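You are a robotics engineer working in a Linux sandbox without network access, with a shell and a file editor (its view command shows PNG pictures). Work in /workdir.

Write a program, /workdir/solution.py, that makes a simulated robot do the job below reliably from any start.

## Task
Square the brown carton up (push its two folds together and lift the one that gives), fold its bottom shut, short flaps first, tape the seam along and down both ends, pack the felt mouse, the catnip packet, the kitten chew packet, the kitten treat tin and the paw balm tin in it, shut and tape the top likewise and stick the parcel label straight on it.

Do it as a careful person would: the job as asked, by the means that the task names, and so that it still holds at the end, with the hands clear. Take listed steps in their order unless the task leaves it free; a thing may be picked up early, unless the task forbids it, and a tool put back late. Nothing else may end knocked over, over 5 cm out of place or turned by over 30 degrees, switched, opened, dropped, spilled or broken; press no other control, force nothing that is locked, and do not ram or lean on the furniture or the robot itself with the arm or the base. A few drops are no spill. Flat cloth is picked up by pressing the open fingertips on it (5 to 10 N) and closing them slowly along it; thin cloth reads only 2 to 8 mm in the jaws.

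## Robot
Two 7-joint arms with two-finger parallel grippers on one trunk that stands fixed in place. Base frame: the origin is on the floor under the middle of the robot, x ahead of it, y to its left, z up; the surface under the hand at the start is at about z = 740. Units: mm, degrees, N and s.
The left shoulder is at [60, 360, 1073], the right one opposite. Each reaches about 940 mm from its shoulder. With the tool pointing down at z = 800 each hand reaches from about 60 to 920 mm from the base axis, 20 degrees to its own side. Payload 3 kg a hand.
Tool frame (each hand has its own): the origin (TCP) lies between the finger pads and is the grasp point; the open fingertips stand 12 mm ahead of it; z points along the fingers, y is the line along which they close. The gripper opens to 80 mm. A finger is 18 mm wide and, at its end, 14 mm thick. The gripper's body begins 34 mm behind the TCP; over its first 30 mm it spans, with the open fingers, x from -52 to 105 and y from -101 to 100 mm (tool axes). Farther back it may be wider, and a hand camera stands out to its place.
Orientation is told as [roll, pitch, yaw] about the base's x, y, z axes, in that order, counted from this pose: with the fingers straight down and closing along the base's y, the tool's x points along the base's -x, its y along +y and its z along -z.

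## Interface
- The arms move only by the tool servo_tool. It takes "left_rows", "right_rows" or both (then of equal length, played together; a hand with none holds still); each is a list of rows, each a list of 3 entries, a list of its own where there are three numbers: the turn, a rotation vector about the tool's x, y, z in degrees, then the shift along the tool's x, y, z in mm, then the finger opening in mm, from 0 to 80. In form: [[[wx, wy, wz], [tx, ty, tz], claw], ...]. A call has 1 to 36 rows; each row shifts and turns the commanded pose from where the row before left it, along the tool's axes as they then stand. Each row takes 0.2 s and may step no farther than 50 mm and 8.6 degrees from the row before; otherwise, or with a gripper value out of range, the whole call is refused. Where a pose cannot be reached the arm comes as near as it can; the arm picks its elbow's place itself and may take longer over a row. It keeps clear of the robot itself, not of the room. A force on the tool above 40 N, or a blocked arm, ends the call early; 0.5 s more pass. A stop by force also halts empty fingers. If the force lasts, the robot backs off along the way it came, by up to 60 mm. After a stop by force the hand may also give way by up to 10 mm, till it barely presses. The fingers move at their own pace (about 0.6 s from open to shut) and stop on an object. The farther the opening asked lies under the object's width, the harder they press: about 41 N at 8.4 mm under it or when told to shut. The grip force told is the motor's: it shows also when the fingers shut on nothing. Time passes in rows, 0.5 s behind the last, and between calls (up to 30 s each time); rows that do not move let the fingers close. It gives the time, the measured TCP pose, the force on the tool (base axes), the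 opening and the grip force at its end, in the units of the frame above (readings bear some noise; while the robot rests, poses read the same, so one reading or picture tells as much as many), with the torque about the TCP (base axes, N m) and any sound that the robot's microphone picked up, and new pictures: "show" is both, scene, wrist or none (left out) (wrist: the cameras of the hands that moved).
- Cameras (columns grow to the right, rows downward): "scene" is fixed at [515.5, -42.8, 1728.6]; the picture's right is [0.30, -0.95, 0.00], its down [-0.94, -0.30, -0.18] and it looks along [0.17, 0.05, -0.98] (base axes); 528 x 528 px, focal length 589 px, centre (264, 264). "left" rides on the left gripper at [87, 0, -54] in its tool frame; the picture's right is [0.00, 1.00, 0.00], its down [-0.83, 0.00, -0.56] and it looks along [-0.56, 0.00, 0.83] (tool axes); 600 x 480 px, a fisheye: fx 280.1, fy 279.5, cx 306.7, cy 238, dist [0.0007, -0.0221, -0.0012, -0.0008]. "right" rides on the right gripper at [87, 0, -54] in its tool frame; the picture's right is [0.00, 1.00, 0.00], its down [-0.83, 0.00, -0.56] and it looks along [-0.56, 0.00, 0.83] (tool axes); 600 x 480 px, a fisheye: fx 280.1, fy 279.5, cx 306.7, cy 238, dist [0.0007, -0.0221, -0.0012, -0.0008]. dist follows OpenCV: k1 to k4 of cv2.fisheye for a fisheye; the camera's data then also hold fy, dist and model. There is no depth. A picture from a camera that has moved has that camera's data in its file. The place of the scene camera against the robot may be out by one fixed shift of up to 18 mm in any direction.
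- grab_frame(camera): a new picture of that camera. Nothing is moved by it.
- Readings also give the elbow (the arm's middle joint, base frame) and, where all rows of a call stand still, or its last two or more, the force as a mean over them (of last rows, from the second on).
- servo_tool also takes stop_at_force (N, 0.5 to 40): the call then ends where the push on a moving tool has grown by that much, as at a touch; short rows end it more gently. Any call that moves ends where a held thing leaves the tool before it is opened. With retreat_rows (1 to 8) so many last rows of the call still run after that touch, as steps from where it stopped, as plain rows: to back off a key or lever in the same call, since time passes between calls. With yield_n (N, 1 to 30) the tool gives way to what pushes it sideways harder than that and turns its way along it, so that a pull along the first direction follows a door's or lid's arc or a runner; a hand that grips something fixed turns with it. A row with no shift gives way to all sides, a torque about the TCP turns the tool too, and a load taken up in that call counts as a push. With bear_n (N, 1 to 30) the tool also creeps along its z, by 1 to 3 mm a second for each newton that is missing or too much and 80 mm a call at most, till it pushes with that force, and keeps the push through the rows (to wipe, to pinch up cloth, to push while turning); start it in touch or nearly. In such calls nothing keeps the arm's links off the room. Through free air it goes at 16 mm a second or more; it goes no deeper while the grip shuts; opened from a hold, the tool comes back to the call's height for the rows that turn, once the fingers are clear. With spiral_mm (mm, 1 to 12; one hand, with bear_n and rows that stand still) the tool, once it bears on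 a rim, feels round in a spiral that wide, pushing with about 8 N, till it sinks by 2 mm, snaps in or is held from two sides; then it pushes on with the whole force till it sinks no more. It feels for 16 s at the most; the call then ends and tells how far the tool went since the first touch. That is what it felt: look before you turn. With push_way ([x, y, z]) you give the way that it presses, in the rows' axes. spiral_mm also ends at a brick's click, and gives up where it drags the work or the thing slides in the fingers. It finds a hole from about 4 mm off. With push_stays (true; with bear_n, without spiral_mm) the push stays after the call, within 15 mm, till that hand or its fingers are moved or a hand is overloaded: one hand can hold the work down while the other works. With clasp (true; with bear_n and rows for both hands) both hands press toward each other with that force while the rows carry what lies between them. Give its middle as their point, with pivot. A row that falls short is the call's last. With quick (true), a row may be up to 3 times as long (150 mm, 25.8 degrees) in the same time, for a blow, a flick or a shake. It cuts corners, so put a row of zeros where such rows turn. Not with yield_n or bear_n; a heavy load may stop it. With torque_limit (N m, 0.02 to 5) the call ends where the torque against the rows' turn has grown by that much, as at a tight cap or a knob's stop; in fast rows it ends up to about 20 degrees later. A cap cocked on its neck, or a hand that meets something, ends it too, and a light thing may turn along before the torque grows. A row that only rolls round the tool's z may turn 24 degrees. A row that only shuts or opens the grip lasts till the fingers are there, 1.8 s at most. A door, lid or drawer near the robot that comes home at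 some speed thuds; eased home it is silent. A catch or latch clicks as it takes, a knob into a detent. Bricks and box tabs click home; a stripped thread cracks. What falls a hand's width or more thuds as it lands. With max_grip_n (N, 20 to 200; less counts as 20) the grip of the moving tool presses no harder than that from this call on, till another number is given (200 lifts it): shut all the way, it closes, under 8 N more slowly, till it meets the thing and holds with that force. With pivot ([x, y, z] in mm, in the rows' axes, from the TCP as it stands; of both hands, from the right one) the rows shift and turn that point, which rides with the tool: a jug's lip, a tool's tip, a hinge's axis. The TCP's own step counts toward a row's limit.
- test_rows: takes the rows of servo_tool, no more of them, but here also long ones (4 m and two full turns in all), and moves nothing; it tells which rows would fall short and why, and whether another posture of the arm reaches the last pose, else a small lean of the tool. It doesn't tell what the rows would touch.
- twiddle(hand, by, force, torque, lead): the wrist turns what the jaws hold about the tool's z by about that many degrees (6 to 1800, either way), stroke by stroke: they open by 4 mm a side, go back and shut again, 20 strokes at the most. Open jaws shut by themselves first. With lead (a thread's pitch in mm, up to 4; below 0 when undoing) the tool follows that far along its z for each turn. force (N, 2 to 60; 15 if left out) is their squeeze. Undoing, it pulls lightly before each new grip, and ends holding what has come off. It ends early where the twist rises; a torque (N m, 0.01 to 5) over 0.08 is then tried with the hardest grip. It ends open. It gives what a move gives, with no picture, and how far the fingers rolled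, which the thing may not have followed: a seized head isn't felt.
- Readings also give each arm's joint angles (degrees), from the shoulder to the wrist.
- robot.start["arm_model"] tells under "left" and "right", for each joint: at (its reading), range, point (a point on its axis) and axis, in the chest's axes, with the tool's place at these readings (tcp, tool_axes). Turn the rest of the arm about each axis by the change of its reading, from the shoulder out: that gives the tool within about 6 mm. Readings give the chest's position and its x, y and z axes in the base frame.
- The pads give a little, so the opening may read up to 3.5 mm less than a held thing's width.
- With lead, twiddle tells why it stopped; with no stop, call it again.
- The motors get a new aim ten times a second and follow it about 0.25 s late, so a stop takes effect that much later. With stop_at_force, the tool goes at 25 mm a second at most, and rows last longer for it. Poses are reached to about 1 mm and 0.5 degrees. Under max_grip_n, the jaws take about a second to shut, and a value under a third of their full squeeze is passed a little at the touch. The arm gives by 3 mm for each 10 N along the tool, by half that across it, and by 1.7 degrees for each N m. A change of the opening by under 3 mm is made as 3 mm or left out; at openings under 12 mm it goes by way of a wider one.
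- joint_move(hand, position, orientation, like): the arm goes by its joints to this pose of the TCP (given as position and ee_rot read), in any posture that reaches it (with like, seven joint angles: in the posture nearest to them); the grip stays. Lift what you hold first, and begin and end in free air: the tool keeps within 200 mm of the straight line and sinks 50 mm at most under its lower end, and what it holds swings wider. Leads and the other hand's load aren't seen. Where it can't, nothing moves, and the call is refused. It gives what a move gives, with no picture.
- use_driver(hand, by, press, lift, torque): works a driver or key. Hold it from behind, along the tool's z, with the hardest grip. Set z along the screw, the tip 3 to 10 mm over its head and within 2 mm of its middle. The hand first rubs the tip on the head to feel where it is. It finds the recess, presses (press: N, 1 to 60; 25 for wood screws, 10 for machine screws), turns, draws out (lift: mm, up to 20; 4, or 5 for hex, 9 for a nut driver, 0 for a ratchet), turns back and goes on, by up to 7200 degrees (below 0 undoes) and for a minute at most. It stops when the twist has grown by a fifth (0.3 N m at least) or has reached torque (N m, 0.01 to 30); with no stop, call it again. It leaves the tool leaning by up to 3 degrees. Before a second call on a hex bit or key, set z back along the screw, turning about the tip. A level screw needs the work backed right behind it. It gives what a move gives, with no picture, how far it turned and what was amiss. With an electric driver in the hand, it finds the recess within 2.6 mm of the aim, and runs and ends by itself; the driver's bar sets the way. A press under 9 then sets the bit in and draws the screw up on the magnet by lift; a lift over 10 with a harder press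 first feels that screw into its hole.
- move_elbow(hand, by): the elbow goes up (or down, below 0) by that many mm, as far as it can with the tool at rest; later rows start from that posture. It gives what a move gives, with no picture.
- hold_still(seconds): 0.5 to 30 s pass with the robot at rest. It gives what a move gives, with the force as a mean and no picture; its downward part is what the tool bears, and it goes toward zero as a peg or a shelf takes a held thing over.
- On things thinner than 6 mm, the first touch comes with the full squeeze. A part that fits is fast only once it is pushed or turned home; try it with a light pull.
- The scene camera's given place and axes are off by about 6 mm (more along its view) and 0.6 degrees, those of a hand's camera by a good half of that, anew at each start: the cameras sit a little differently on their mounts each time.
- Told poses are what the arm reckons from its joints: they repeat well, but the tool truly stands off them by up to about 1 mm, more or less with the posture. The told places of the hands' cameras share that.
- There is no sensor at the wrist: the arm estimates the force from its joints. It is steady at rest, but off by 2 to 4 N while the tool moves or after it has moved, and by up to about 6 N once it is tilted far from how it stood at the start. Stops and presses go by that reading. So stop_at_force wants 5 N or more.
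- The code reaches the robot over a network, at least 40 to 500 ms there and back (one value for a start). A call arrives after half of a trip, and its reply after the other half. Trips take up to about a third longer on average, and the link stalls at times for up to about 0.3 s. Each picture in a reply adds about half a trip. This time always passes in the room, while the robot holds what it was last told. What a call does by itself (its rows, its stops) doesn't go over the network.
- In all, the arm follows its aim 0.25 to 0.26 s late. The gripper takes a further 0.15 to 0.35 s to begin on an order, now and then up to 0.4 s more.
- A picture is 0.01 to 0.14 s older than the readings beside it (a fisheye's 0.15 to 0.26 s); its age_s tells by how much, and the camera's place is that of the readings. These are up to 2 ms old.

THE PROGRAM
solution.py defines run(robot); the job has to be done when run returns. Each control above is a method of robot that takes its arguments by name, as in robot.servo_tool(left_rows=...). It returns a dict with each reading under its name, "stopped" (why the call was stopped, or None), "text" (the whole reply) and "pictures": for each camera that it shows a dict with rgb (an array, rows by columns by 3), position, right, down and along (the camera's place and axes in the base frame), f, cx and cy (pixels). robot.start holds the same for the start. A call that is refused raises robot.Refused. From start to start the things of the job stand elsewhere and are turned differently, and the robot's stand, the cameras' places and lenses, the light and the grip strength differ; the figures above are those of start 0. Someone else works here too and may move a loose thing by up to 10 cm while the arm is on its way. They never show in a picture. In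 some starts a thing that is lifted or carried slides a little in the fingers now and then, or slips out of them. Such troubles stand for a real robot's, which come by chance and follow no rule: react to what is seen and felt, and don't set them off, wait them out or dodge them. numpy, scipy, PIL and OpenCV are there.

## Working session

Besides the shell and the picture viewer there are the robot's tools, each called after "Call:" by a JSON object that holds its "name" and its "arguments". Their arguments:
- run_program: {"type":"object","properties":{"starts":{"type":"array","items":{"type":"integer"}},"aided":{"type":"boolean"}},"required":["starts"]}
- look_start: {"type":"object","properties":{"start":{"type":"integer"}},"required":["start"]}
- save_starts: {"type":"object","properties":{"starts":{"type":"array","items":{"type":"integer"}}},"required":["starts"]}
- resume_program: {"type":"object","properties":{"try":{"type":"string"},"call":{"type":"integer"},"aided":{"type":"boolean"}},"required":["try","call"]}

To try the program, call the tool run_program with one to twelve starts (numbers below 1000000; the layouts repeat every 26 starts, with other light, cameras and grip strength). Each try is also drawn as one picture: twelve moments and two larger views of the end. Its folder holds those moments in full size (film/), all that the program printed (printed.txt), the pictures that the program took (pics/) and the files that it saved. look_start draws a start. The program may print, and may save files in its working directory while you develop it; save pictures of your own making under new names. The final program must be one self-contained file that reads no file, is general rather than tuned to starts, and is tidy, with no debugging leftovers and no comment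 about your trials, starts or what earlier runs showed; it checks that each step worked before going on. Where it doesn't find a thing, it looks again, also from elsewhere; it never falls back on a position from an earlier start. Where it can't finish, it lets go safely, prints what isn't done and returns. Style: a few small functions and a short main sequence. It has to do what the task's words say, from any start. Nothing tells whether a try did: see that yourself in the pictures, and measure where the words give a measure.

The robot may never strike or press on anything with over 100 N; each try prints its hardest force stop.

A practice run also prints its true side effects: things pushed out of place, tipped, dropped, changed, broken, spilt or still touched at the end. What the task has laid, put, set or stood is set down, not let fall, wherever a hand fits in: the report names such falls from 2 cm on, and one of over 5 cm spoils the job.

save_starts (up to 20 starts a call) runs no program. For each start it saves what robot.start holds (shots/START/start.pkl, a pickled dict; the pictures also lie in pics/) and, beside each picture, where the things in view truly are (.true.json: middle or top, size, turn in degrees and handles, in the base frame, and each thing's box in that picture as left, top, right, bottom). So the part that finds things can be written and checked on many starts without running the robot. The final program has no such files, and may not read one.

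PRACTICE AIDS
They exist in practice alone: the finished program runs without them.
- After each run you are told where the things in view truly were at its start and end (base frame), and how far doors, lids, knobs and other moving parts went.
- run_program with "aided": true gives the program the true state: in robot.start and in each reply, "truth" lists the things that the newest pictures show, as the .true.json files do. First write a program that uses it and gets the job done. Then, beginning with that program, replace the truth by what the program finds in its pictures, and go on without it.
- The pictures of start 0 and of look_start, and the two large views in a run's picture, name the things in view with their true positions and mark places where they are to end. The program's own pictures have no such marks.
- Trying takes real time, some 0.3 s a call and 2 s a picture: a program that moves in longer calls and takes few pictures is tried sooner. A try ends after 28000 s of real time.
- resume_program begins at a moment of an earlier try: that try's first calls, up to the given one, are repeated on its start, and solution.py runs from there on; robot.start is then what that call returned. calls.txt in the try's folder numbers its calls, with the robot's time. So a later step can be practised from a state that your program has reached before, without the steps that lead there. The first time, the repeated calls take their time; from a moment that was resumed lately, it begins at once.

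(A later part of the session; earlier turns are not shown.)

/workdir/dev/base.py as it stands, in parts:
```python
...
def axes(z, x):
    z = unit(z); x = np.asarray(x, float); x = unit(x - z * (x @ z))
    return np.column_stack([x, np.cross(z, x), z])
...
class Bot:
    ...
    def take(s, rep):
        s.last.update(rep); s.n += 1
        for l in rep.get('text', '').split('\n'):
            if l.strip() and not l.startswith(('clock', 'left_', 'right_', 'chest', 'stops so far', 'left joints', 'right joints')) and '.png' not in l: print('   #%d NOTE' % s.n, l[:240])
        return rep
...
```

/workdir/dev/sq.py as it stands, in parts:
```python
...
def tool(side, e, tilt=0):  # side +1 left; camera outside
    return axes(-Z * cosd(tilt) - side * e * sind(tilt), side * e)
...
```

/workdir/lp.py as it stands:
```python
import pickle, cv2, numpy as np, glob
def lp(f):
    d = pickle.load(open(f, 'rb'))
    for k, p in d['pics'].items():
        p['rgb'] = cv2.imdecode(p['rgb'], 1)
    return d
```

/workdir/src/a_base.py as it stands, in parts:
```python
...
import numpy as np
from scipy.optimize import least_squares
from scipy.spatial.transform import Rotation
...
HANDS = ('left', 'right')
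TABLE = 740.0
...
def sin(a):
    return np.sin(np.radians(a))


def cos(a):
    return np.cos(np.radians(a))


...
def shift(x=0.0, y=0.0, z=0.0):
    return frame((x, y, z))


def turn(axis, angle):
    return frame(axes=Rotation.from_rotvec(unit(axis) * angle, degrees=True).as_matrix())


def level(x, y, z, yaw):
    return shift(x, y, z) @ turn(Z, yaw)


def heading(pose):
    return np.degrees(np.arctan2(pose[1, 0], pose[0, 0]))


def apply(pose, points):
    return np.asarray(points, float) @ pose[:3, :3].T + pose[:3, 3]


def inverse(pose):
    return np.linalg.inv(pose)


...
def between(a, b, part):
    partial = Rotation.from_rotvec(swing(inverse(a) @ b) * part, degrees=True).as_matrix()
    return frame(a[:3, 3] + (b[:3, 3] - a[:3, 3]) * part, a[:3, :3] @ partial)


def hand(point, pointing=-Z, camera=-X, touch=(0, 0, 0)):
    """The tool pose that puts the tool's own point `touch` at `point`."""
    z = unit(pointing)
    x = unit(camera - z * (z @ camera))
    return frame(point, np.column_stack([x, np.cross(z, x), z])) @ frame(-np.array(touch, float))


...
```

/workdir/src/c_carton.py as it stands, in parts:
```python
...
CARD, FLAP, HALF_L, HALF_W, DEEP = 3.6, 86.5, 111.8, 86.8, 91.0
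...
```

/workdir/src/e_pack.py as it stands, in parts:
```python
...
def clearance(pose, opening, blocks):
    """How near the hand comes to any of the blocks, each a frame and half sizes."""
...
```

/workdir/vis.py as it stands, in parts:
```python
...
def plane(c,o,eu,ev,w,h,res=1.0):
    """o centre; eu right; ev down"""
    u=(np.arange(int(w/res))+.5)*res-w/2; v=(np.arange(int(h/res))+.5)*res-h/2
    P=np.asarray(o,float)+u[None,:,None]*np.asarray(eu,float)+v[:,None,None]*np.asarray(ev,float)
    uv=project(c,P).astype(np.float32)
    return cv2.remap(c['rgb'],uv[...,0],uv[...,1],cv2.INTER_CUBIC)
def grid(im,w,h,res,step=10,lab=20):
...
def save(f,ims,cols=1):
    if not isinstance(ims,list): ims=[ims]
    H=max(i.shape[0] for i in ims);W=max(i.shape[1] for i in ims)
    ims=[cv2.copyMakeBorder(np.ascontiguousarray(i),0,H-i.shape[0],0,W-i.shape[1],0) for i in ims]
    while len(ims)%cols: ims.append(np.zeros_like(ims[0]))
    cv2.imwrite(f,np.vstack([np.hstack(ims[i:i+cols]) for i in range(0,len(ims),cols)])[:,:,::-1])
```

View /workdir/v/a.png

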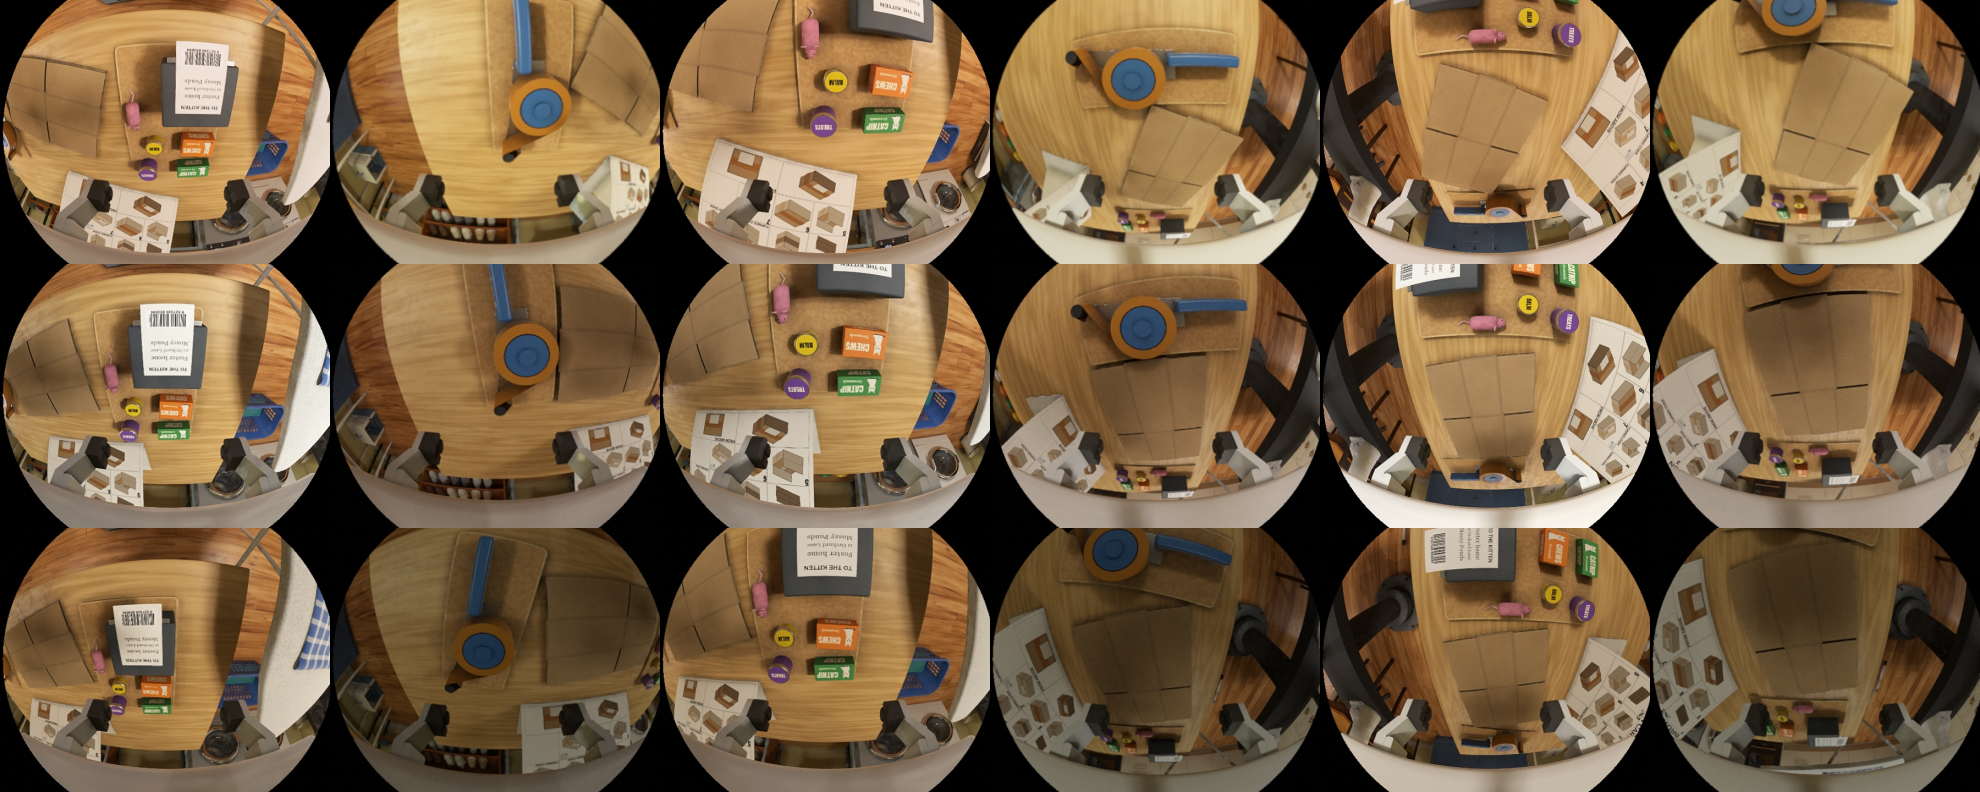

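```bash
cd /workdir && python3 - <<'EOF'
from lp import *
T={}
for f in sorted(glob.glob('runs/069_start29/v*.pkl')): T.update(lp(f)['truth'])
for k,e in T.items(): print(k,{a:b for a,b in e.items() if a not in('name','box')})
d=lp('runs/069_start29/v002_second.pkl')
import vis
p=d['pics']['right']
print({k:v for k,v in p.items() if k!='rgb'})
ims=[vis.plane(p,(680,-330,z),(0,-1,0),(-1,0,0),400,400,0.6) for z in (745,807)]
vis.save('v/a.png',[vis.grid(i,400,400,.6,20,40) for i in ims],2)
EOF
```

```text
brown carton {'centre': [673.0, -16.0, 742.0], 'size': [220.0, 91.0, 4.0], 'yaw': -83.0, 'tilt': 0, 'foot_top_z': [740.0, 743.0]}
felt mouse {'centre': [661.0, 173.0, 762.0], 'size': [85.0, 28.0, 25.0], 'yaw': 0.0, 'tilt': 0, 'foot_top_z': [749.0, 774.0]}
brown carton inside {'top': [634.0, -21.0, 828.0], 'size': [208.0, 158.0], 'yaw': -83.0}
catnip packet {'centre': [836.0, 313.0, 766.0], 'size': [84.0, 44.0, 32.0], 'yaw': -88.0, 'tilt': 0, 'foot_top_z': [750.0, 782.0]}
kitten chew packet {'centre': [752.0, 315.0, 767.0], 'size': [74.0, 50.0, 34.0], 'yaw': -93.0, 'tilt': 0, 'foot_top_z': [750.0, 784.0]}
kitten treat tin {'centre': [836.0, 193.0, 771.0], 'size': [50.0, 50.0, 42.0], 'yaw': -90.0, 'tilt': 0, 'foot_top_z': [750.0, 792.0]}
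paw balm tin {'centre': [756.0, 215.0, 764.0], 'size': [42.0, 42.0, 28.0], 'yaw': -90.0, 'tilt': 0, 'foot_top_z': [750.0, 778.0]}
parcel label {'centre': [583.0, 297.0, 825.0], 'size': [76.0, 114.0, 0.0], 'yaw': -90.0, 'tilt': 0, 'foot_top_z': [824.0, 826.0]}
blue tape gun {'centre': [669.0, -387.0, 779.0], 'size': [307.0, 125.0, 58.0], 'yaw': 9.0, 'tilt': 0, 'foot_top_z': [750.0, 808.0], 'handles': [[579.0, -418.0, 779.0]]}
label feeder {'centre': [609.0, 297.0, 787.0], 'size': [120.0, 118.0, 75.0], 'yaw': -90.0, 'tilt': 0, 'foot_top_z': [750.0, 825.0]}
tape gun board {'centre': [673.0, -385.0, 745.0], 'size': [160.0, 340.0, 10.0], 'yaw': -83.0, 'tilt': 0, 'foot_top_z': [740.0, 750.0]}
goods board {'centre': [700.0, 255.0, 745.0], 'size': [220.0, 340.0, 10.0], 'yaw': -90.0, 'tilt': 0, 'foot_top_z': [740.0, 750.0]}
brown carton right bottom flap {'centre': [613.0, -220.0, 745.0], 'handles': [[575.0, -198.0, 744.0]], 'moves': 'turns', 'axis': [-0.12, 0.99, -0.03], 'pivot': [656.0, -215.0, 745.0], 'now': -0.0, 'shut_open': [90.0, 0.0]}
brown carton back wall {'centre': [694.0, -185.0, 752.0], 'moves': 'turns', 'axis': [-0.99, -0.12, 0.0], 'pivot': [708.0, -294.0, 750.0], 'now': 178.0, 'shut_open': [90.0, 0.0]}
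brown carton back bottom flap {'centre': [606.0, -196.0, 752.0], 'handles': [[576.0, -236.0, 752.0]], 'moves': 'turns', 'axis': [0.12, -0.99, 0.0], 'pivot': [649.0, -191.0, 752.0], 'now': 0.0, 'shut_open': [90.0, 0.0]}
brown carton back top flap {'centre': [782.0, -174.0, 752.0], 'handles': [[817.0, -169.0, 752.0]], 'moves': 'turns', 'axis': [-0.12, 0.99, 0.0], 'pivot': [739.0, -179.0, 752.0], 'now': 0.0, 'shut_open': [90.0, 0.0]}
brown carton right wall {'centre': [697.0, -210.0, 745.0], 'moves': 'turns', 'axis': [-0.99, -0.12, 0.0], 'pivot': [686.0, -125.0, 743.0], 'now': 2.0, 'shut_open': [90.0, 0.0]}
brown carton right top flap {'centre': [781.0, -199.0, 745.0], 'handles': [[816.0, -195.0, 745.0]], 'moves': 'turns', 'axis': [0.12, -0.99, 0.03], 'pivot': [738.0, -205.0, 745.0], 'now': -0.0, 'shut_open': [90.0, 0.0]}
brown carton left wall {'centre': [670.0, 9.0, 749.0], 'moves': 'turns', 'axis': [-0.99, -0.12, 0.0], 'pivot': [680.0, -76.0, 750.0], 'now': 2.0, 'shut_open': [90.0, 0.0]}
brown carton left top flap {'centre': [754.0, 19.0, 749.0], 'handles': [[788.0, 24.0, 749.0]], 'moves': 'turns', 'axis': [-0.12, 0.99, -0.03], 'pivot': [711.0, 14.0, 749.0], 'now': 0.0, 'shut_open': [90.0, 0.0]}
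{'position': array([ 678.5, -418.2, 1053.3]), 'right': array([-1.    ,  0.0018,  0.0013]), 'down': array([0.0023, 0.8284, 0.5603]), 'along': array([-0.    ,  0.5603, -0.8284]), 'f': 280.1, 'cx': 306.7, 'cy': 238.0, 'fy': 279.5, 'dist': array([ 0.0007, -0.0221, -0.0012, -0.0008]), 'model': 'fisheye', 'age_s': 0.22}
```

View /workdir/v/a.png

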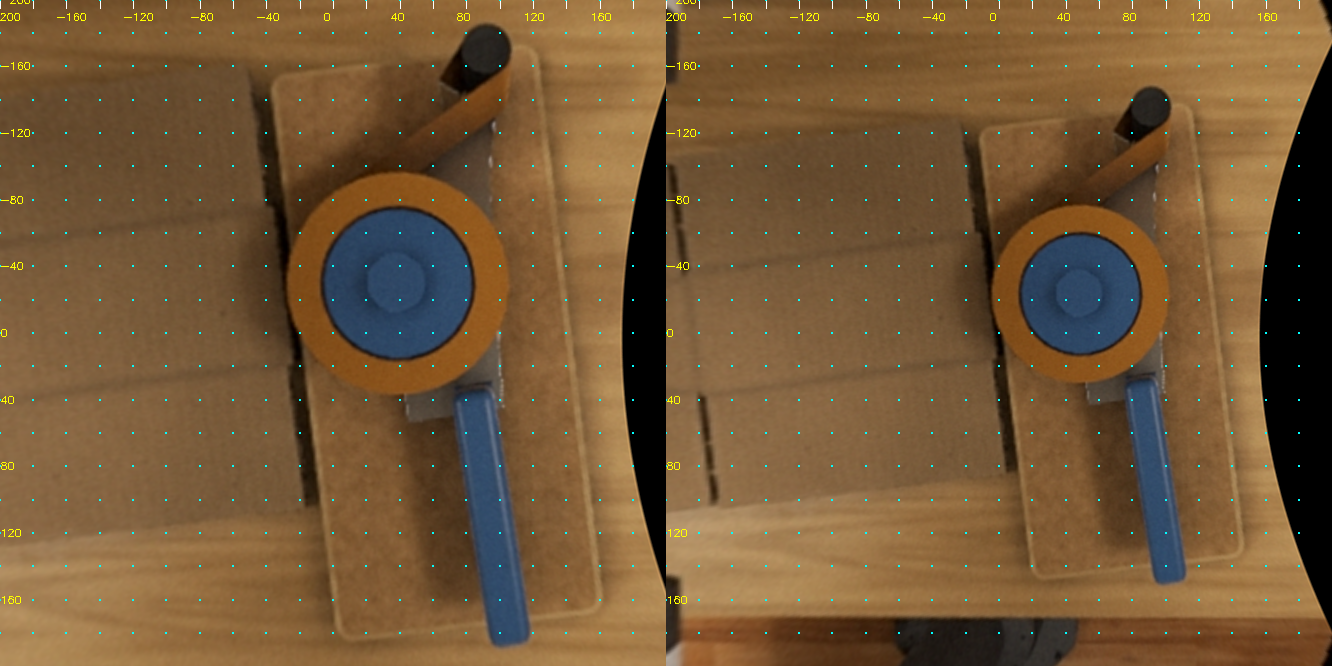

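```bash
cd /workdir && cat > k13.py <<'EOF'
exec(open('src/a_base.py').read()); exec(open('src/c_carton.py').read()); exec(open('src/e_pack.py').read())
from lp import *
np.set_printoptions(precision=0, suppress=True)
def fingers(base, left=0, right=0, squeeze=-10):
    base, poses = base @ shift(z=CARD), []
    for side, length, rise in ((1, 220, left), (-1, 170, right)):
        fold = length * (side * Y * cos(rise) + Z * sin(rise)) - side * squeeze * Y
        poses.append(base @ hand(fold, -Z, side * Y, (-9, 0, 9.6)))
    return poses
def blk(e): return (level(*e['centre'], e['yaw']), np.array(e['size'])/2)
for s in range(27,39):
    T={}
    for f in sorted(glob.glob('runs/069_start%d/v*.pkl'%s)): T.update(lp(f)['truth'])
    c=T['brown carton']; g=T['blue tape gun']
    crease = level(*c['centre'][:2], TABLE, c['yaw'] + 90) @ shift(0, -110)
    gun=level(*g['centre'], g['yaw']) @ shift(141.5, -50.5)
    B=[blk(T[k]) for k in T if not k.startswith('brown') and k!='blue tape gun']
    B+=[(gun@shift(-105,58)@turn(Z,a),(52,22,29)) for a in (0,45,90,135)]+[(gun@shift(-235,33.5),(60,10,15)),(gun@shift(-80,30),(95,42,29))]
    boards=[blk(T[k]) for k in T if 'board' in k]
    def score(cr):
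        h=[clearance(p,50,B) for p in fingers(cr)]
        pts=grid((-132,0,132),(-170,220),(5,))
        gaps=[np.abs(apply(inverse(m)@cr,pts))-half for m,half in boards]
        flat=min(g[:,:2].max(1).min() for g in gaps)
        return h[0],h[1],flat
    now=score(crease)
    out=[]
    for yaws in ((0,),range(-30,31,5)):
        best=max(((min(min(score(shift(dx,dy)@crease@turn(Z,a))),20)-0.02*np.hypot(dx,dy)-0.05*abs(a),dx,dy,a) for dx in range(-100,61,20) for dy in range(-60,81,10) for a in yaws if 600<crease[0,3]+dx<750))
        out.append((best[1:],np.array(score(shift(best[1],best[2])@crease@turn(Z,best[3])))))
    print(s-26,crease[:2,3],int(heading(crease)),np.array(now),*out)
EOF
time python3 k13.py
```

```text
1 [629. -78.] -19 [13.  5. -3.] ((-20, 10, 0), array([13., 16.,  7.])) ((-20, 10, 5), array([13., 14., 13.]))
2 [ 679. -148.] -18 [-1. -7. -3.] ((-20, 0, 0), array([-1., -2., -3.])) ((0, 10, 10), array([-1.,  1.,  2.]))
3 [ 686. -125.] 7 [ 16. -19.   6.] ((0, 10, 0), array([  9., -14.,  16.])) ((-80, 20, -20), array([-0.,  5.,  1.]))
4 [ 689. -114.] 34 [13. 27.  3.] ((-80, -20, 0), array([37., 21., 22.])) ((0, -10, 15), array([40., 38., 22.]))
5 [ 731. -157.] 9 [  4. -14.   5.] ((-100, 20, 0), array([-1.,  3., -3.])) ((0, 0, -25), array([6., 7., 7.]))
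6 [ 692. -104.] -15 [ -0. -10.  -3.] ((-80, 0, 0), array([-0., -5., -1.])) ((-40, 10, 5), array([-1., -5., -0.]))
7 [696. -91.] -5 [ 16. -14.  19.] ((-60, 20, 0), array([14., 11., 35.])) ((20, 10, -30), array([30., 20., 16.]))
8 [700. -76.] -21 [13. 41. 18.] ((0, -20, 0), array([20., 37., 28.])) ((0, -20, 0), array([20., 37., 28.]))
9 [702. -65.] -13 [10. 41. 14.] ((-40, -20, 0), array([20., 28., 34.])) ((0, -20, 5), array([20., 26., 42.]))
10 [ 605. -120.] -12 [14. 24. 22.] ((0, -10, 0), array([20., 18., 27.])) ((0, -10, -30), array([24., 62., 23.]))
11 [ 682. -159.] -12 [ 3. 18. 11.] ((-80, -20, 0), array([20., 18., 31.])) ((-80, -20, 0), array([20., 18., 31.]))
12 [ 602. -153.] -18 [-0. 38. -2.] ((0, -20, 0), array([13., 19., 18.])) ((0, -20, 10), array([17., 20., 31.]))
real	0m29.718s
user	0m25.795s
sys	0m0.323s
```

```bash
cd /workdir && cat > k13.py <<'EOF'
exec(open('src/a_base.py').read()); exec(open('src/c_carton.py').read()); exec(open('src/e_pack.py').read())
from lp import *
np.set_printoptions(precision=0, suppress=True)
def fingers(base, left=0, right=0, squeeze=-8, ll=-15, lr=-15):
    base, poses = base @ shift(z=CARD), []
    for side, length, rise, lean in ((1, 220, left, ll), (-1, 170, right, lr)):
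        fold = length * (side * Y * cos(rise) + Z * sin(rise)) - side * squeeze * Y
        poses.append(base @ hand(fold, -Z * cos(lean) - side * Y * sin(lean), side * Y, (-9, 0, 9.6)))
    return poses
def blk(e): return (level(*e['centre'], e['yaw']), np.array(e['size'])/2)
goal=level(660,-215,TABLE,0)
for s in range(27,39):
    T={}
    for f in sorted(glob.glob('runs/069_start%d/v*.pkl'%s)): T.update(lp(f)['truth'])
    c=T['brown carton']; g=T['blue tape gun']
    crease = level(*c['centre'][:2], TABLE, c['yaw'] + 90) @ shift(0, -110)
    gun=level(*g['centre'], g['yaw']) @ shift(141.5, -50.5)
    B=[blk(T[k]) for k in T if not k.startswith('brown') and k!='blue tape gun']
    B+=[(gun@shift(-105,58)@turn(Z,a),(52,22,29)) for a in (0,45,90,135)]+[(gun@shift(-235,33.5),(60,10,15)),(gun@shift(-80,30),(95,42,29))]
    boards=[blk(T[k]) for k in T if 'board' in k]
    def flat(cr):
        pts=grid((-132,132),(-167,217),(5,))
        gaps=[np.abs(apply(inverse(m)@cr,pts))-half for m,half in boards]
        return [g[:,:2].max(1).min() for g in gaps]
    def score(cr):
        h=[clearance(p,50,B) for p in fingers(cr)]
        return h[0],h[1]
    now=score(crease)
    best=max(((min(min(score(crease@shift(dx,dy))),12)-0.02*np.hypot(dx,dy),dx,dy) for dx in (0,) for dy in range(-40,41,4)))
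    cr=crease@shift(best[1],best[2])
    path=[[clearance(p,50,B) for p in fingers(between(cr,goal,k[2]),k[0],k[1],k[3],k[4],k[5])] for k in ((0,4,0,5,-15,-12),(0,10,0,5,-15,-5),(0,20,0,5,-15,0),(2,35,.4,3,-5,0),(2,50,1,0,5,0))]
    print(s-26,crease[:2,3],int(heading(crease)),np.array(now),np.array(flat(crease)),best[1:],np.array(score(cr)),np.array(flat(cr)),*np.array(path).T)
EOF
time python3 k13.py
```

```text
1 [629. -78.] -19 [25.  7.] [-1. 24.] (0, 8) [21. 15.] [ 7. 17.] [28. 28. 28. 40. 83.] [28. 36. 51. 55. 63.]
2 [ 679. -148.] -18 [-1. -2.] [ 5. -0.] (0, 0) [-1. -2.] [ 5. -0.] [12. 12. 12. 32. 17.] [ 8. 13. 38. 53. 70.]
3 [ 686. -125.] 7 [21. -8.] [ 9. 39.] (0, 20) [1. 0.] [29. 19.] [14. 14. 14. 37. 40.] [14. 22. 43. 36. 63.]
4 [ 689. -114.] 34 [22. 37.] [37.  5.] (0, 0) [22. 37.] [37.  5.] [26. 26. 26. 47. 40.] [45. 44. 59. 74. 74.]
5 [ 731. -157.] 9 [6. 6.] [ 8. 20.] (0, -4) [10.  6.] [ 4. 24.] [22. 22. 22. 34. 17.] [15. 23. 44. 72. 95.]
6 [ 692. -104.] -15 [ 2. -2.] [0. 5.] (0, 0) [ 2. -2.] [0. 5.] [14. 14. 14. 38. 40.] [10. 14. 39. 34. 63.]
7 [696. -91.] -5 [37.  6.] [22. 58.] (0, 20) [17. 14.] [42. 38.] [30. 30. 30. 39. 83.] [21. 25. 44. 53. 63.]
8 [700. -76.] -21 [24. 55.] [50. 21.] (0, 0) [24. 55.] [50. 21.] [31. 31. 31. 42. 83.] [ 69.  79. 103. 101. 116.]
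9 [702. -65.] -13 [12. 52.] [65. 17.] (0, -4) [15. 48.] [61. 21.] [28. 28. 28. 39. 83.] [62. 63. 75. 83. 78.]
10 [ 605. -120.] -12 [16. 26.] [40. 25.] (0, 0) [16. 26.] [40. 25.] [29. 29. 29. 37. 40.] [ 36.  43.  66.  93. 106.]
11 [ 682. -159.] -12 [ 5. 35.] [58. 14.] (0, -8) [13. 29.] [50. 22.] [25. 25. 25. 34. 17.] [ 40.  38.  54.  86. 104.]
12 [ 602. -153.] -18 [ 2. 41.] [55.  0.] (0, -12) [13. 29.] [43. 12.] [25. 25. 25. 34. 17.] [ 42.  49.  71. 105. 122.]
real	0m1.725s
user	0m1.527s
sys	0m0.218s
```

```bash
cd /workdir
ls runs/*/v*.pkl | grep -v 069 | tr '\n' ' '; python3 - <<'EOF'
from lp import *
import vis
ims=[]
for f in sorted(glob.glob('runs/047_start104/v*.pkl'))+sorted(glob.glob('runs/059_start104/v*.pkl')):
    d=lp(f)
    for c in d['pics']:
        if c=='scene': continue
        im=cv2.resize(d['pics'][c]['rgb'],None,fx=.66,fy=.66,interpolation=cv2.INTER_AREA)
        cv2.putText(im,f[5:8]+f[-16:-4]+c,(4,14),0,.45,(0,255,255),1); ims.append(im)
vis.save('v/a.png',ims[:15],5)
EOF
```

```text
runs/043_start104/v001_flat.pkl runs/043_start104/v002_open.pkl runs/043_start104/v003_tube.pkl runs/043_start104/v004_box.pkl runs/043_start104/v005_box.pkl runs/044_start104/v001_box.pkl runs/044_start104/v002_box.pkl runs/045_start104/v001_box.pkl runs/045_start104/v002_box.pkl runs/045_start104/v003_box.pkl runs/045_start104/v004_held.pkl runs/045_start104/v005_N.pkl runs/045_start104/v006_N90.pkl runs/046_start104/v001_box.pkl runs/046_start104/v002_box.pkl runs/046_start104/v003_box.pkl runs/046_start104/v004_held.pkl runs/046_start104/v005_N80.pkl runs/046_start104/v006_N.pkl runs/046_start104/v007_N90.pkl runs/047_start104/v001_box.pkl runs/047_start104/v002_box.pkl runs/047_start104/v003_box.pkl runs/047_start104/v004_held.pkl runs/047_start104/v005_N80.pkl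 runs/047_start104/v006_N.pkl runs/047_start104/v007_N90.pkl runs/047_start104/v008_shut.pkl runs/047_start104/v009_gun.pkl runs/049_start104/v001_half.pkl runs/049_start104/v002_taped.pkl runs/050_start104/v001_near.pkl runs/050_start104/v002_far.pkl runs/051_start104/v001_lying.pkl runs/051_start104/v002_box.pkl runs/051_start104/v003_upright.pkl runs/052_start104/v001_goods.pkl runs/053_start104/v001_goods.pkl runs/054_start104/v001_goods.pkl runs/054_start104/v002_in.pkl runs/054_start104/v003_box.pkl runs/054_start104/v004_goods.pkl runs/055_start104/v001_goods.pkl runs/055_start104/v002_in.pkl runs/055_start104/v003_box.pkl runs/055_start104/v004_goods.pkl runs/055_start104/v005_in.pkl runs/055_start104/v006_box.pkl runs/055_start104/v007_goods.pkl runs/056_start104/v001_goods.pkl runs/056_start104/v002_in.pkl runs/056_start104/v003_box.pkl runs/056_start104/v004_goods.pkl runs/056_start104/v005_in.pkl runs/056_start104/v006_box.pkl runs/056_start104/v007_goods.pkl runs/056_start104/v008_in.pkl runs/057_start104/v001_goods.pkl runs/057_start104/v002_in.pkl runs/057_start104/v003_box.pkl runs/057_start104/v004_goods.pkl runs/057_start104/v005_in.pkl runs/057_start104/v006_box.pkl runs/057_start104/v007_goods.pkl runs/057_start104/v008_in.pkl runs/057_start104/v009_box.pkl runs/057_start104/v010_goods.pkl runs/057_start104/v011_in.pkl runs/057_start104/v012_box.pkl runs/057_start104/v013_goods.pkl runs/057_start104/v014_in.pkl runs/057_start104/v015_box.pkl runs/058_start104/v001_goods.pkl runs/058_start104/v002_in.pkl runs/058_start104/v003_box.pkl runs/058_start104/v004_goods.pkl runs/058_start104/v005_in.pkl runs/058_start104/v006_box.pkl runs/058_start104/v007_goods.pkl runs/058_start104/v008_in.pkl runs/058_start104/v009_box.pkl runs/058_start104/v010_goods.pkl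 runs/058_start104/v011_in.pkl runs/058_start104/v012_box.pkl runs/058_start104/v013_goods.pkl runs/058_start104/v014_in.pkl runs/058_start104/v015_box.pkl runs/059_start104/v001_box.pkl runs/059_start104/v002_box.pkl runs/059_start104/v003_box.pkl runs/059_start104/v004_held.pkl runs/059_start104/v005_N80.pkl runs/059_start104/v006_N.pkl runs/059_start104/v007_N90.pkl runs/059_start104/v008_shut.pkl runs/059_start104/v009_gun.pkl runs/060_start104/v001_box.pkl runs/061_start104/v001_box.pkl runs/061_start104/v002_box.pkl runs/061_start104/v003_half.pkl runs/062_start104/v001_box.pkl runs/062_start104/v002_box.pkl runs/063_start104/v001_box.pkl runs/063_start104/v002_box.pkl runs/063_start104/v003_taped.pkl runs/063_start104/v004_taped.pkl runs/063_start104/v005_taped.pkl runs/064_start104/v001_label.pkl runs/064_start104/v002_label.pkl runs/064_start104/v003_label.pkl runs/064_start104/v004_label.pkl runs/065_start104/v001_label.pkl runs/065_start104/v002_label.pkl runs/065_start104/v003_label.pkl runs/065_start104/v004_label.pkl runs/065_start104/v005_label.pkl runs/065_start104/v006_label.pkl runs/066_start104/v001_label.pkl runs/066_start104/v002_label.pkl runs/066_start104/v003_label.pkl runs/066_start104/v004_label.pkl runs/066_start104/v005_label.pkl runs/066_start104/v006_label.pkl runs/066_start104/v007_label.pkl runs/068_start104/v001_peeled.pkl runs/068_start104/v002_labelled.pkl 
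```

View /workdir/v/a.png

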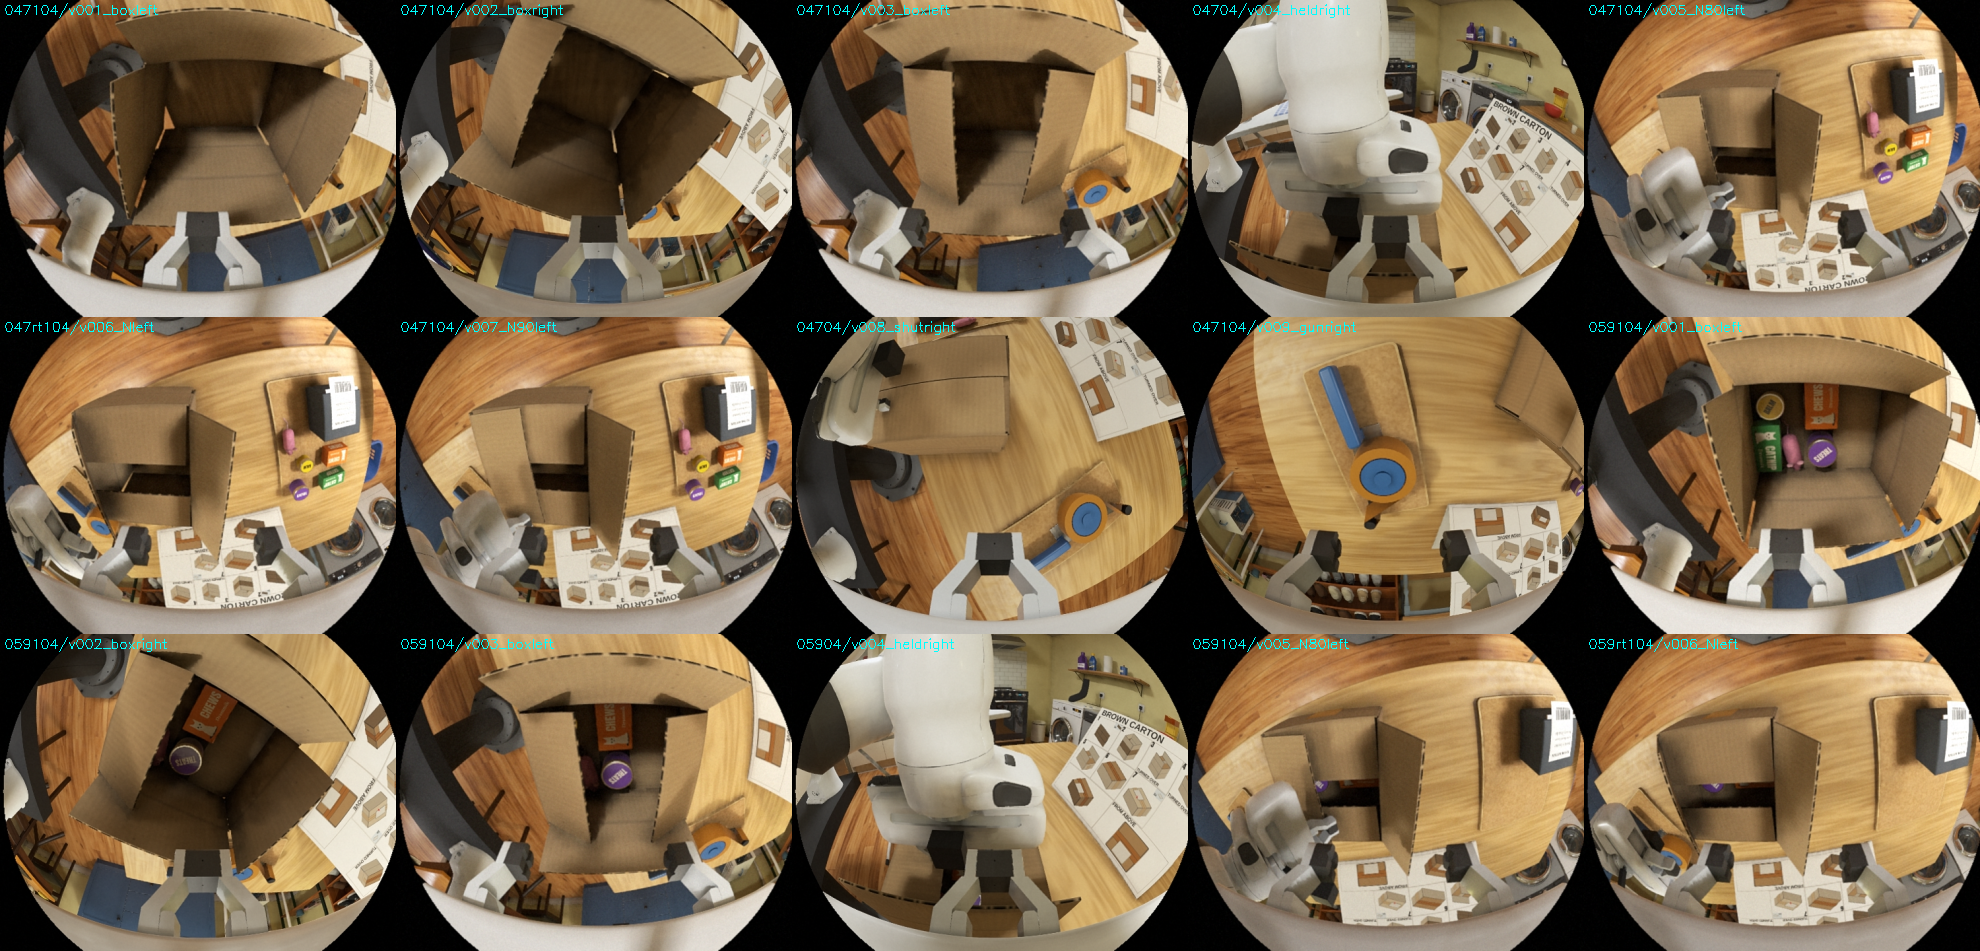

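```bash
cd /workdir && python3 - <<'EOF'
from lp import *
import vis
ims=[]
for s in (27,28,29,30,31,32):
    D=[lp(f) for f in sorted(glob.glob('runs/069_start%d/v*.pkl'%s))]
    for c in ('left','right'):
        st=np.stack([d['pics'][c]['rgb'] for d in D])
        for im in (st[0],):
            ims.append(cv2.resize(np.hstack([im[300:400,130:220],im[300:400,395:485]]),None,fx=2.7,fy=2.7,interpolation=cv2.INTER_CUBIC))
vis.save('v/a.png',ims,4)
EOF
```

```text
(no output)
```

View /workdir/v/a.png

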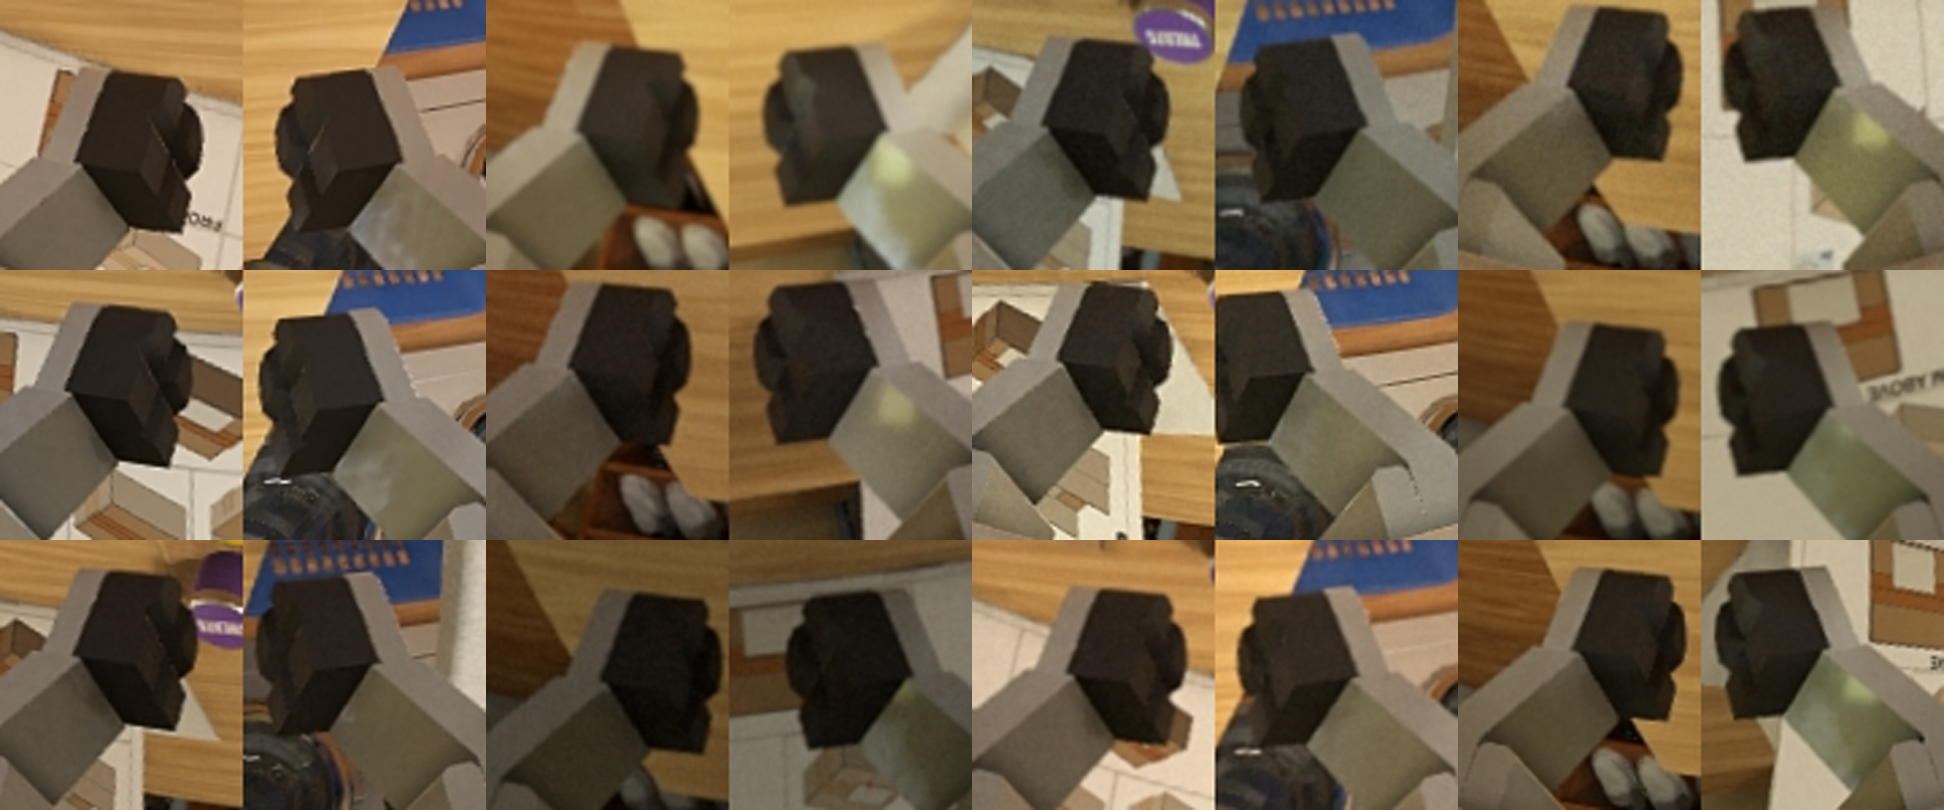

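```bash
cd /workdir && cat > src/b_eyes.py <<'EOF'
# Seeing. A model is a function of a few numbers that gives a thing's edges and the blocks that may hide them.
# A block is a frame with half sizes.
def grid(*sides):
    return np.stack(np.meshgrid(*sides, indexing='ij'), -1).reshape(-1, len(sides))


CORNERS = grid((-1, 1), (-1, 1), (-1, 1))
BLOCK_EDGES = np.array([(a, b) for a in CORNERS for b in CORNERS if (b - a).sum() == np.abs(b - a).sum() == 2])


def solid(*blocks):
    return np.vstack([apply(middle, BLOCK_EDGES * half) for middle, half in blocks]), blocks


def ring(middle, radius):
    points = apply(middle, [(radius * cos(a), radius * sin(a), 0) for a in range(0, 361, 20)])
    return np.stack([points[:-1], points[1:]], 1)


class View:
    """A picture of a hand's fisheye camera, which sits `offset` from its told place (tool axes)."""

    def __init__(self, picture, tool, offset=np.zeros(3)):
        self.lens, self.tool = picture, tool
        u, _, v = np.linalg.svd([picture['right'], picture['down'], picture['along']])
        self.axes, self.place = u @ v, picture['position'] + tool[:3, :3] @ offset
        self.rgb = np.ascontiguousarray(picture['rgb'], np.float32)
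        self.tone = cv2.GaussianBlur(np.log(self.rgb + 12), (0, 0), 0.7)

    def project(self, points):
        x, y, z = np.moveaxis((points - self.place) @ self.axes.T, -1, 0)
        radius = np.hypot(x, y) + 1e-9
        angle = np.minimum(np.arctan2(radius, z), 1.6)
        scale = angle * np.polyval([*self.lens['dist'][::-1], 1], angle ** 2) / radius
        return np.stack([self.lens['cx'] + self.lens['f'] * x * scale, self.lens['cy'] + self.lens['fy'] * y * scale], -1)

    def sees(self, points, blocks=()):
        pixels = self.project(points)
        seen = (np.linalg.norm(pixels - (self.lens['cx'], self.lens['cy']), axis=-1) < 285) & (4 < pixels[..., 1]) & (pixels[..., 1] < 405)
        for middle, half in blocks:
            eye = apply(inverse(middle), self.place)
            way = apply(inverse(middle), points) - eye + 1e-9
            near, far = np.sort([(side * (np.array(half) - 0.1) - eye) / way for side in (-1, 1)], axis=0)
            seen &= ~((near.max(-1) < far.min(-1)) & (near.max(-1) < 1))
        return seen

    def colours(self, points):
        return sample(self.rgb, self.project(points))


def sample(image, pixels):
    rows = pixels.astype(np.float32).reshape(len(pixels), -1, 2)
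    return cv2.remap(image, rows, None, cv2.INTER_LINEAR, borderMode=cv2.BORDER_REPLICATE).reshape(*pixels.shape[:-1], 3)


def edge_profiles(views, model, numbers, spread, reach=60):
    """For each visible piece of the model's edges: how strong an edge the picture has at each distance beside it,
    and by how many pixels the piece moves for a change of each number by its spread."""
    edges, blocks = model(*numbers)
    counts = np.round(np.linalg.norm(edges[:, 1] - edges[:, 0], axis=1) / 15 + 0.15).astype(int)
    which = np.repeat(range(len(edges)), counts)
    parts = (np.concatenate([np.arange(n) for n in counts])[:, None] + np.linspace(0.1, 0.9, 5)) / counts[which, None]

    def pieces(edges):
        return edges[which, :1] + parts[..., None] * (edges[which, 1:] - edges[which, :1])

    points, moved = pieces(edges), np.array([pieces(model(*numbers + step)[0])[:, 2] for step in np.diag(spread) / 20])
    profiles, slopes = [np.zeros((0, 2 * reach + 1))], [np.zeros((0, len(numbers)))]
    for view in views:
        pixels = view.project(points)
        run = pixels[:, -1] - pixels[:, 0]
        length = np.linalg.norm(run, axis=1)
        seen = view.sees(points[:, 2], blocks) & (length > 4)
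        if seen.any():
            normal = run[seen, ::-1] * (1, -1) / length[seen, None]
            strips = sample(view.tone, pixels[seen, :, None] + np.arange(-reach - 1, reach + 2)[:, None] * normal[:, None, None]).mean(1)
            contrast = np.linalg.norm(strips[:, 2:] - strips[:, :-2], axis=2)
            profiles.append(contrast / (contrast + 0.12))
            slopes.append(20 * np.einsum('kpi,pi->pk', view.project(moved[:, seen]) - pixels[seen, 2], normal))
    return np.vstack(profiles), np.vstack(slopes)


def fit(views, model, guess, spread, scales=(1, 0.5, 0.25, 0.1)):
    """The numbers near `guess` at which the model's edges lie best on those in the pictures, and how well they do."""
    numbers, spread, chance = np.array(guess, float), np.array(spread, float), np.random.default_rng(0)
    for scale in scales:
        profiles, slopes = edge_profiles(views, model, numbers, spread)
        if len(profiles) < 4:
            return numbers, 0.0
        rows, reach = np.arange(len(profiles)) * profiles.shape[1], profiles.shape[1] // 2
        profiles -= gaussian_filter1d(profiles, 6)
        middle, width = np.zeros(len(numbers)), np.full(len(numbers), float(scale))
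        for _ in range(8):
            soft = gaussian_filter1d(profiles, np.clip(np.median(np.linalg.norm(slopes * width, axis=1)) / 4, 0.5, 2.5))
            steps = middle + width * chance.normal(size=(1000, len(numbers)))
            places = np.clip(np.rint(steps @ slopes.T).astype(int), -reach, reach) + reach + rows
            scores = soft.take(places).mean(1) - 0.002 * (((numbers - guess) / spread + steps) ** 2).sum(1)
            best = steps[np.argsort(-scores)[:30]]
            middle, width = best.mean(0), 0.2 * width + 0.9 * best.std(0)
        numbers = numbers + middle * spread
    return numbers, scores.max()


def pads(x, y, z):
    """The edges of the open jaws' dark pads in the tool frame, as a camera that is off by x, y, z has them."""
    corners = [(9, 42, 12), (9, 52, 12), (9, 52, 3), (9, 52, -6), (0, 52, -6), (-9, 52, -6)]
    return np.array([np.array(pair) * (1, side, 1) - (x, y, z) for pair in zip(corners, corners[1:]) for side in (1, -1)]), ()


EOF
sed -i 's/^from scipy.optimize import least_squares/from scipy.ndimage import gaussian_filter1d/' src/a_base.py
cat > ev.py <<'EOF'
import sys
for f in ('a_base','b_eyes'): exec(open('src/%s.py'%f).read())
from lp import *
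import vis, time
np.set_printoptions(precision=1, suppress=True, linewidth=200)
def draw(view, model, numbers, crop=None, sc=1, col=(0,255,0), im=None):
    if im is None: im=cv2.resize(view.rgb.astype(np.uint8),None,fx=sc,fy=sc,interpolation=cv2.INTER_CUBIC)
    edges,blocks=model(*numbers)
    for a,b in edges:
        P=a+np.linspace(0,1,int(np.linalg.norm(b-a)/(4/sc))+2)[:,None]*(b-a)
        for p in view.project(P)[view.sees(P,blocks)]:
            x,y=((p+.5)*sc-.5).round().astype(int); im[y:y+1+(sc<1.5),x:x+1+(sc<1.5)]=col
    if crop: im=im[int(crop[1]*sc):int(crop[3]*sc),int(crop[0]*sc):int(crop[2]*sc)]
    return im
EOF
cat > e1.py <<'EOF'
exec(open('ev.py').read())
ims=[];R=[]
for s in range(27,39):
    D=[lp(f) for f in sorted(glob.glob('runs/069_start%d/v*.pkl'%s))]
    for c in HANDS:
        r=[]
        for d in D:
            v=View(d['pics'][c],d['poses'][c])
            m=lambda *n:(apply(v.tool,pads(*n)[0]),())
            n,q=fit([v],m,(0,0,0),(4,4,4)); r.append([*n,q*100])
        print(s,c,*np.array(r)); R.append(r)
        if s<31: im=draw(v,m,n,None,3); ims.append(np.hstack([im[900:1200,390:660],im[900:1200,1185:1455]]))
vis.save('v/a.png',ims,4); print(np.mean(R,(0,1)),np.std(R,(0,1)))
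EOF
python3 e1.py
```

```text
27 left [ 3.8  0.5  3.5 34.2] [ 4.   0.2  2.5 35.9] [ 4.2  0.1  4.6 42.1]
27 right [ 3.4 -1.8 -0.4 33.6] [ 3.5 -1.5 -0.4 37.9] [ 4.  -1.9  0.  38.6]
28 left [ 0.7  1.1 -1.2 35.4] [ 0.9  0.9 -0.4 34.5] [ 1.1  1.1 -1.1 39.6]
28 right [ 2.4 -1.9 -9.4 35.8] [ 3.7 -1.4 -8.1 34. ] [ 3.5 -1.7 -7.9 37. ]
29 left [ 1.7  2.2 -0.7 35.7] [ 1.4  2.8 -1.2 38.2] [ 1.9  2.6 -0.6 37.8]
29 right [-1.1 -0.1 -4.2 33.3] [ 0.2  0.  -4.1 36.6] [-1.6 -0.3 -4.9 34.6]
30 left [ 2.6  2.5 -7.1 25.4] [-2.1 -1.6  0.8 20.2] [ -1.8   3.8 -10.   16.4]
30 right [ 7.5 -1.3 -4.6 33. ] [ 8.  -0.8 -4.  34.1] [ 9.3 -0.6 -3.  37.3]
31 left [ 2.9  2.7 -3.3 36.8] [ 2.6  2.6 -3.9 33.3] [ 2.8  2.  -2.3 38.9]
31 right [ 2.9 -5.7 -0.2 35.7] [ 3.5 -5.3  0.2 36.6] [ 3.7 -5.8  1.  37. ]
32 left [ 5.5  0.3 -3.1 32.9] [ 5.8  0.6 -2.3 34.9] [-1.4 -0.1 -2.7 27. ]
32 right [ 7.3 -0.9 -7.8 32.2] [ 6.7 -0.9 -8.1 34.9] [ 7.6 -1.  -8.  34.4]
33 left [ 4.4  2.6 -5.9 31.4] [ 4.3  2.7 -5.8 33. ] [ 6.5  2.6 -5.2 35.9]
33 right [ 6.4 -1.3 -5.3 31.3] [ 7.2 -1.4 -4.5 38.2] [ 5.2 -1.3 -5.5 34.3]
34 left [ 3.4  1.2 -1.8 33.7] [ 2.1  1.3 -2.5 32.6] [ 2.6  1.2 -1.6 36.4]
34 right [ 3.  -1.3 -2.2 36.2] [ 4.1 -1.1 -1.9 36.9] [ 4.1 -0.8 -2.  36.8]
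35 left [-1.1  1.8 -1.7 33.9] [-0.1  1.8 -0.6 32.6] [-0.3  1.9 -0.7 38.4]
35 right [ 2.2  0.  -0.4 35.4] [ 3.9  0.5  0.9 37.4] [ 3.2  0.6  0.9 37.4]
36 left [ 4.3 -2.1 -0.5 36.2] [ 4.3 -2.2 -0.8 32.2] [ 4.7 -2.2 -0.2 36.8]
36 right [ 4.7  0.9 -2.7 36.7] [ 6.3  0.6 -2.  38.1] [ 4.2  0.1 -2.2 38.8]
37 left [ 4.1  0.4 -3.9 33.6] [ 3.6 -0.  -3.9 34.6] [ 5.5  0.5 -2.2 37. ]
37 right [ 9.2 -1.  -5.7 33.3] [ 1.9 -0.6 -5.8 15. ] [ 9.3 -1.  -5.5 37. ]
38 left [-2.   2.5 -5.2 34.9] [-2.3  1.9 -5.6 33.3] [-1.6  3.2 -5.7 36. ]
38 right [-1.1  1.   5.5 31.1] [-0.4  0.4  7.  36.9] [-1.9 -0.1  5.6 35.3]
[ 3.1  0.1 -2.5 34.5] [2.9 1.9 3.5 4.5]
```

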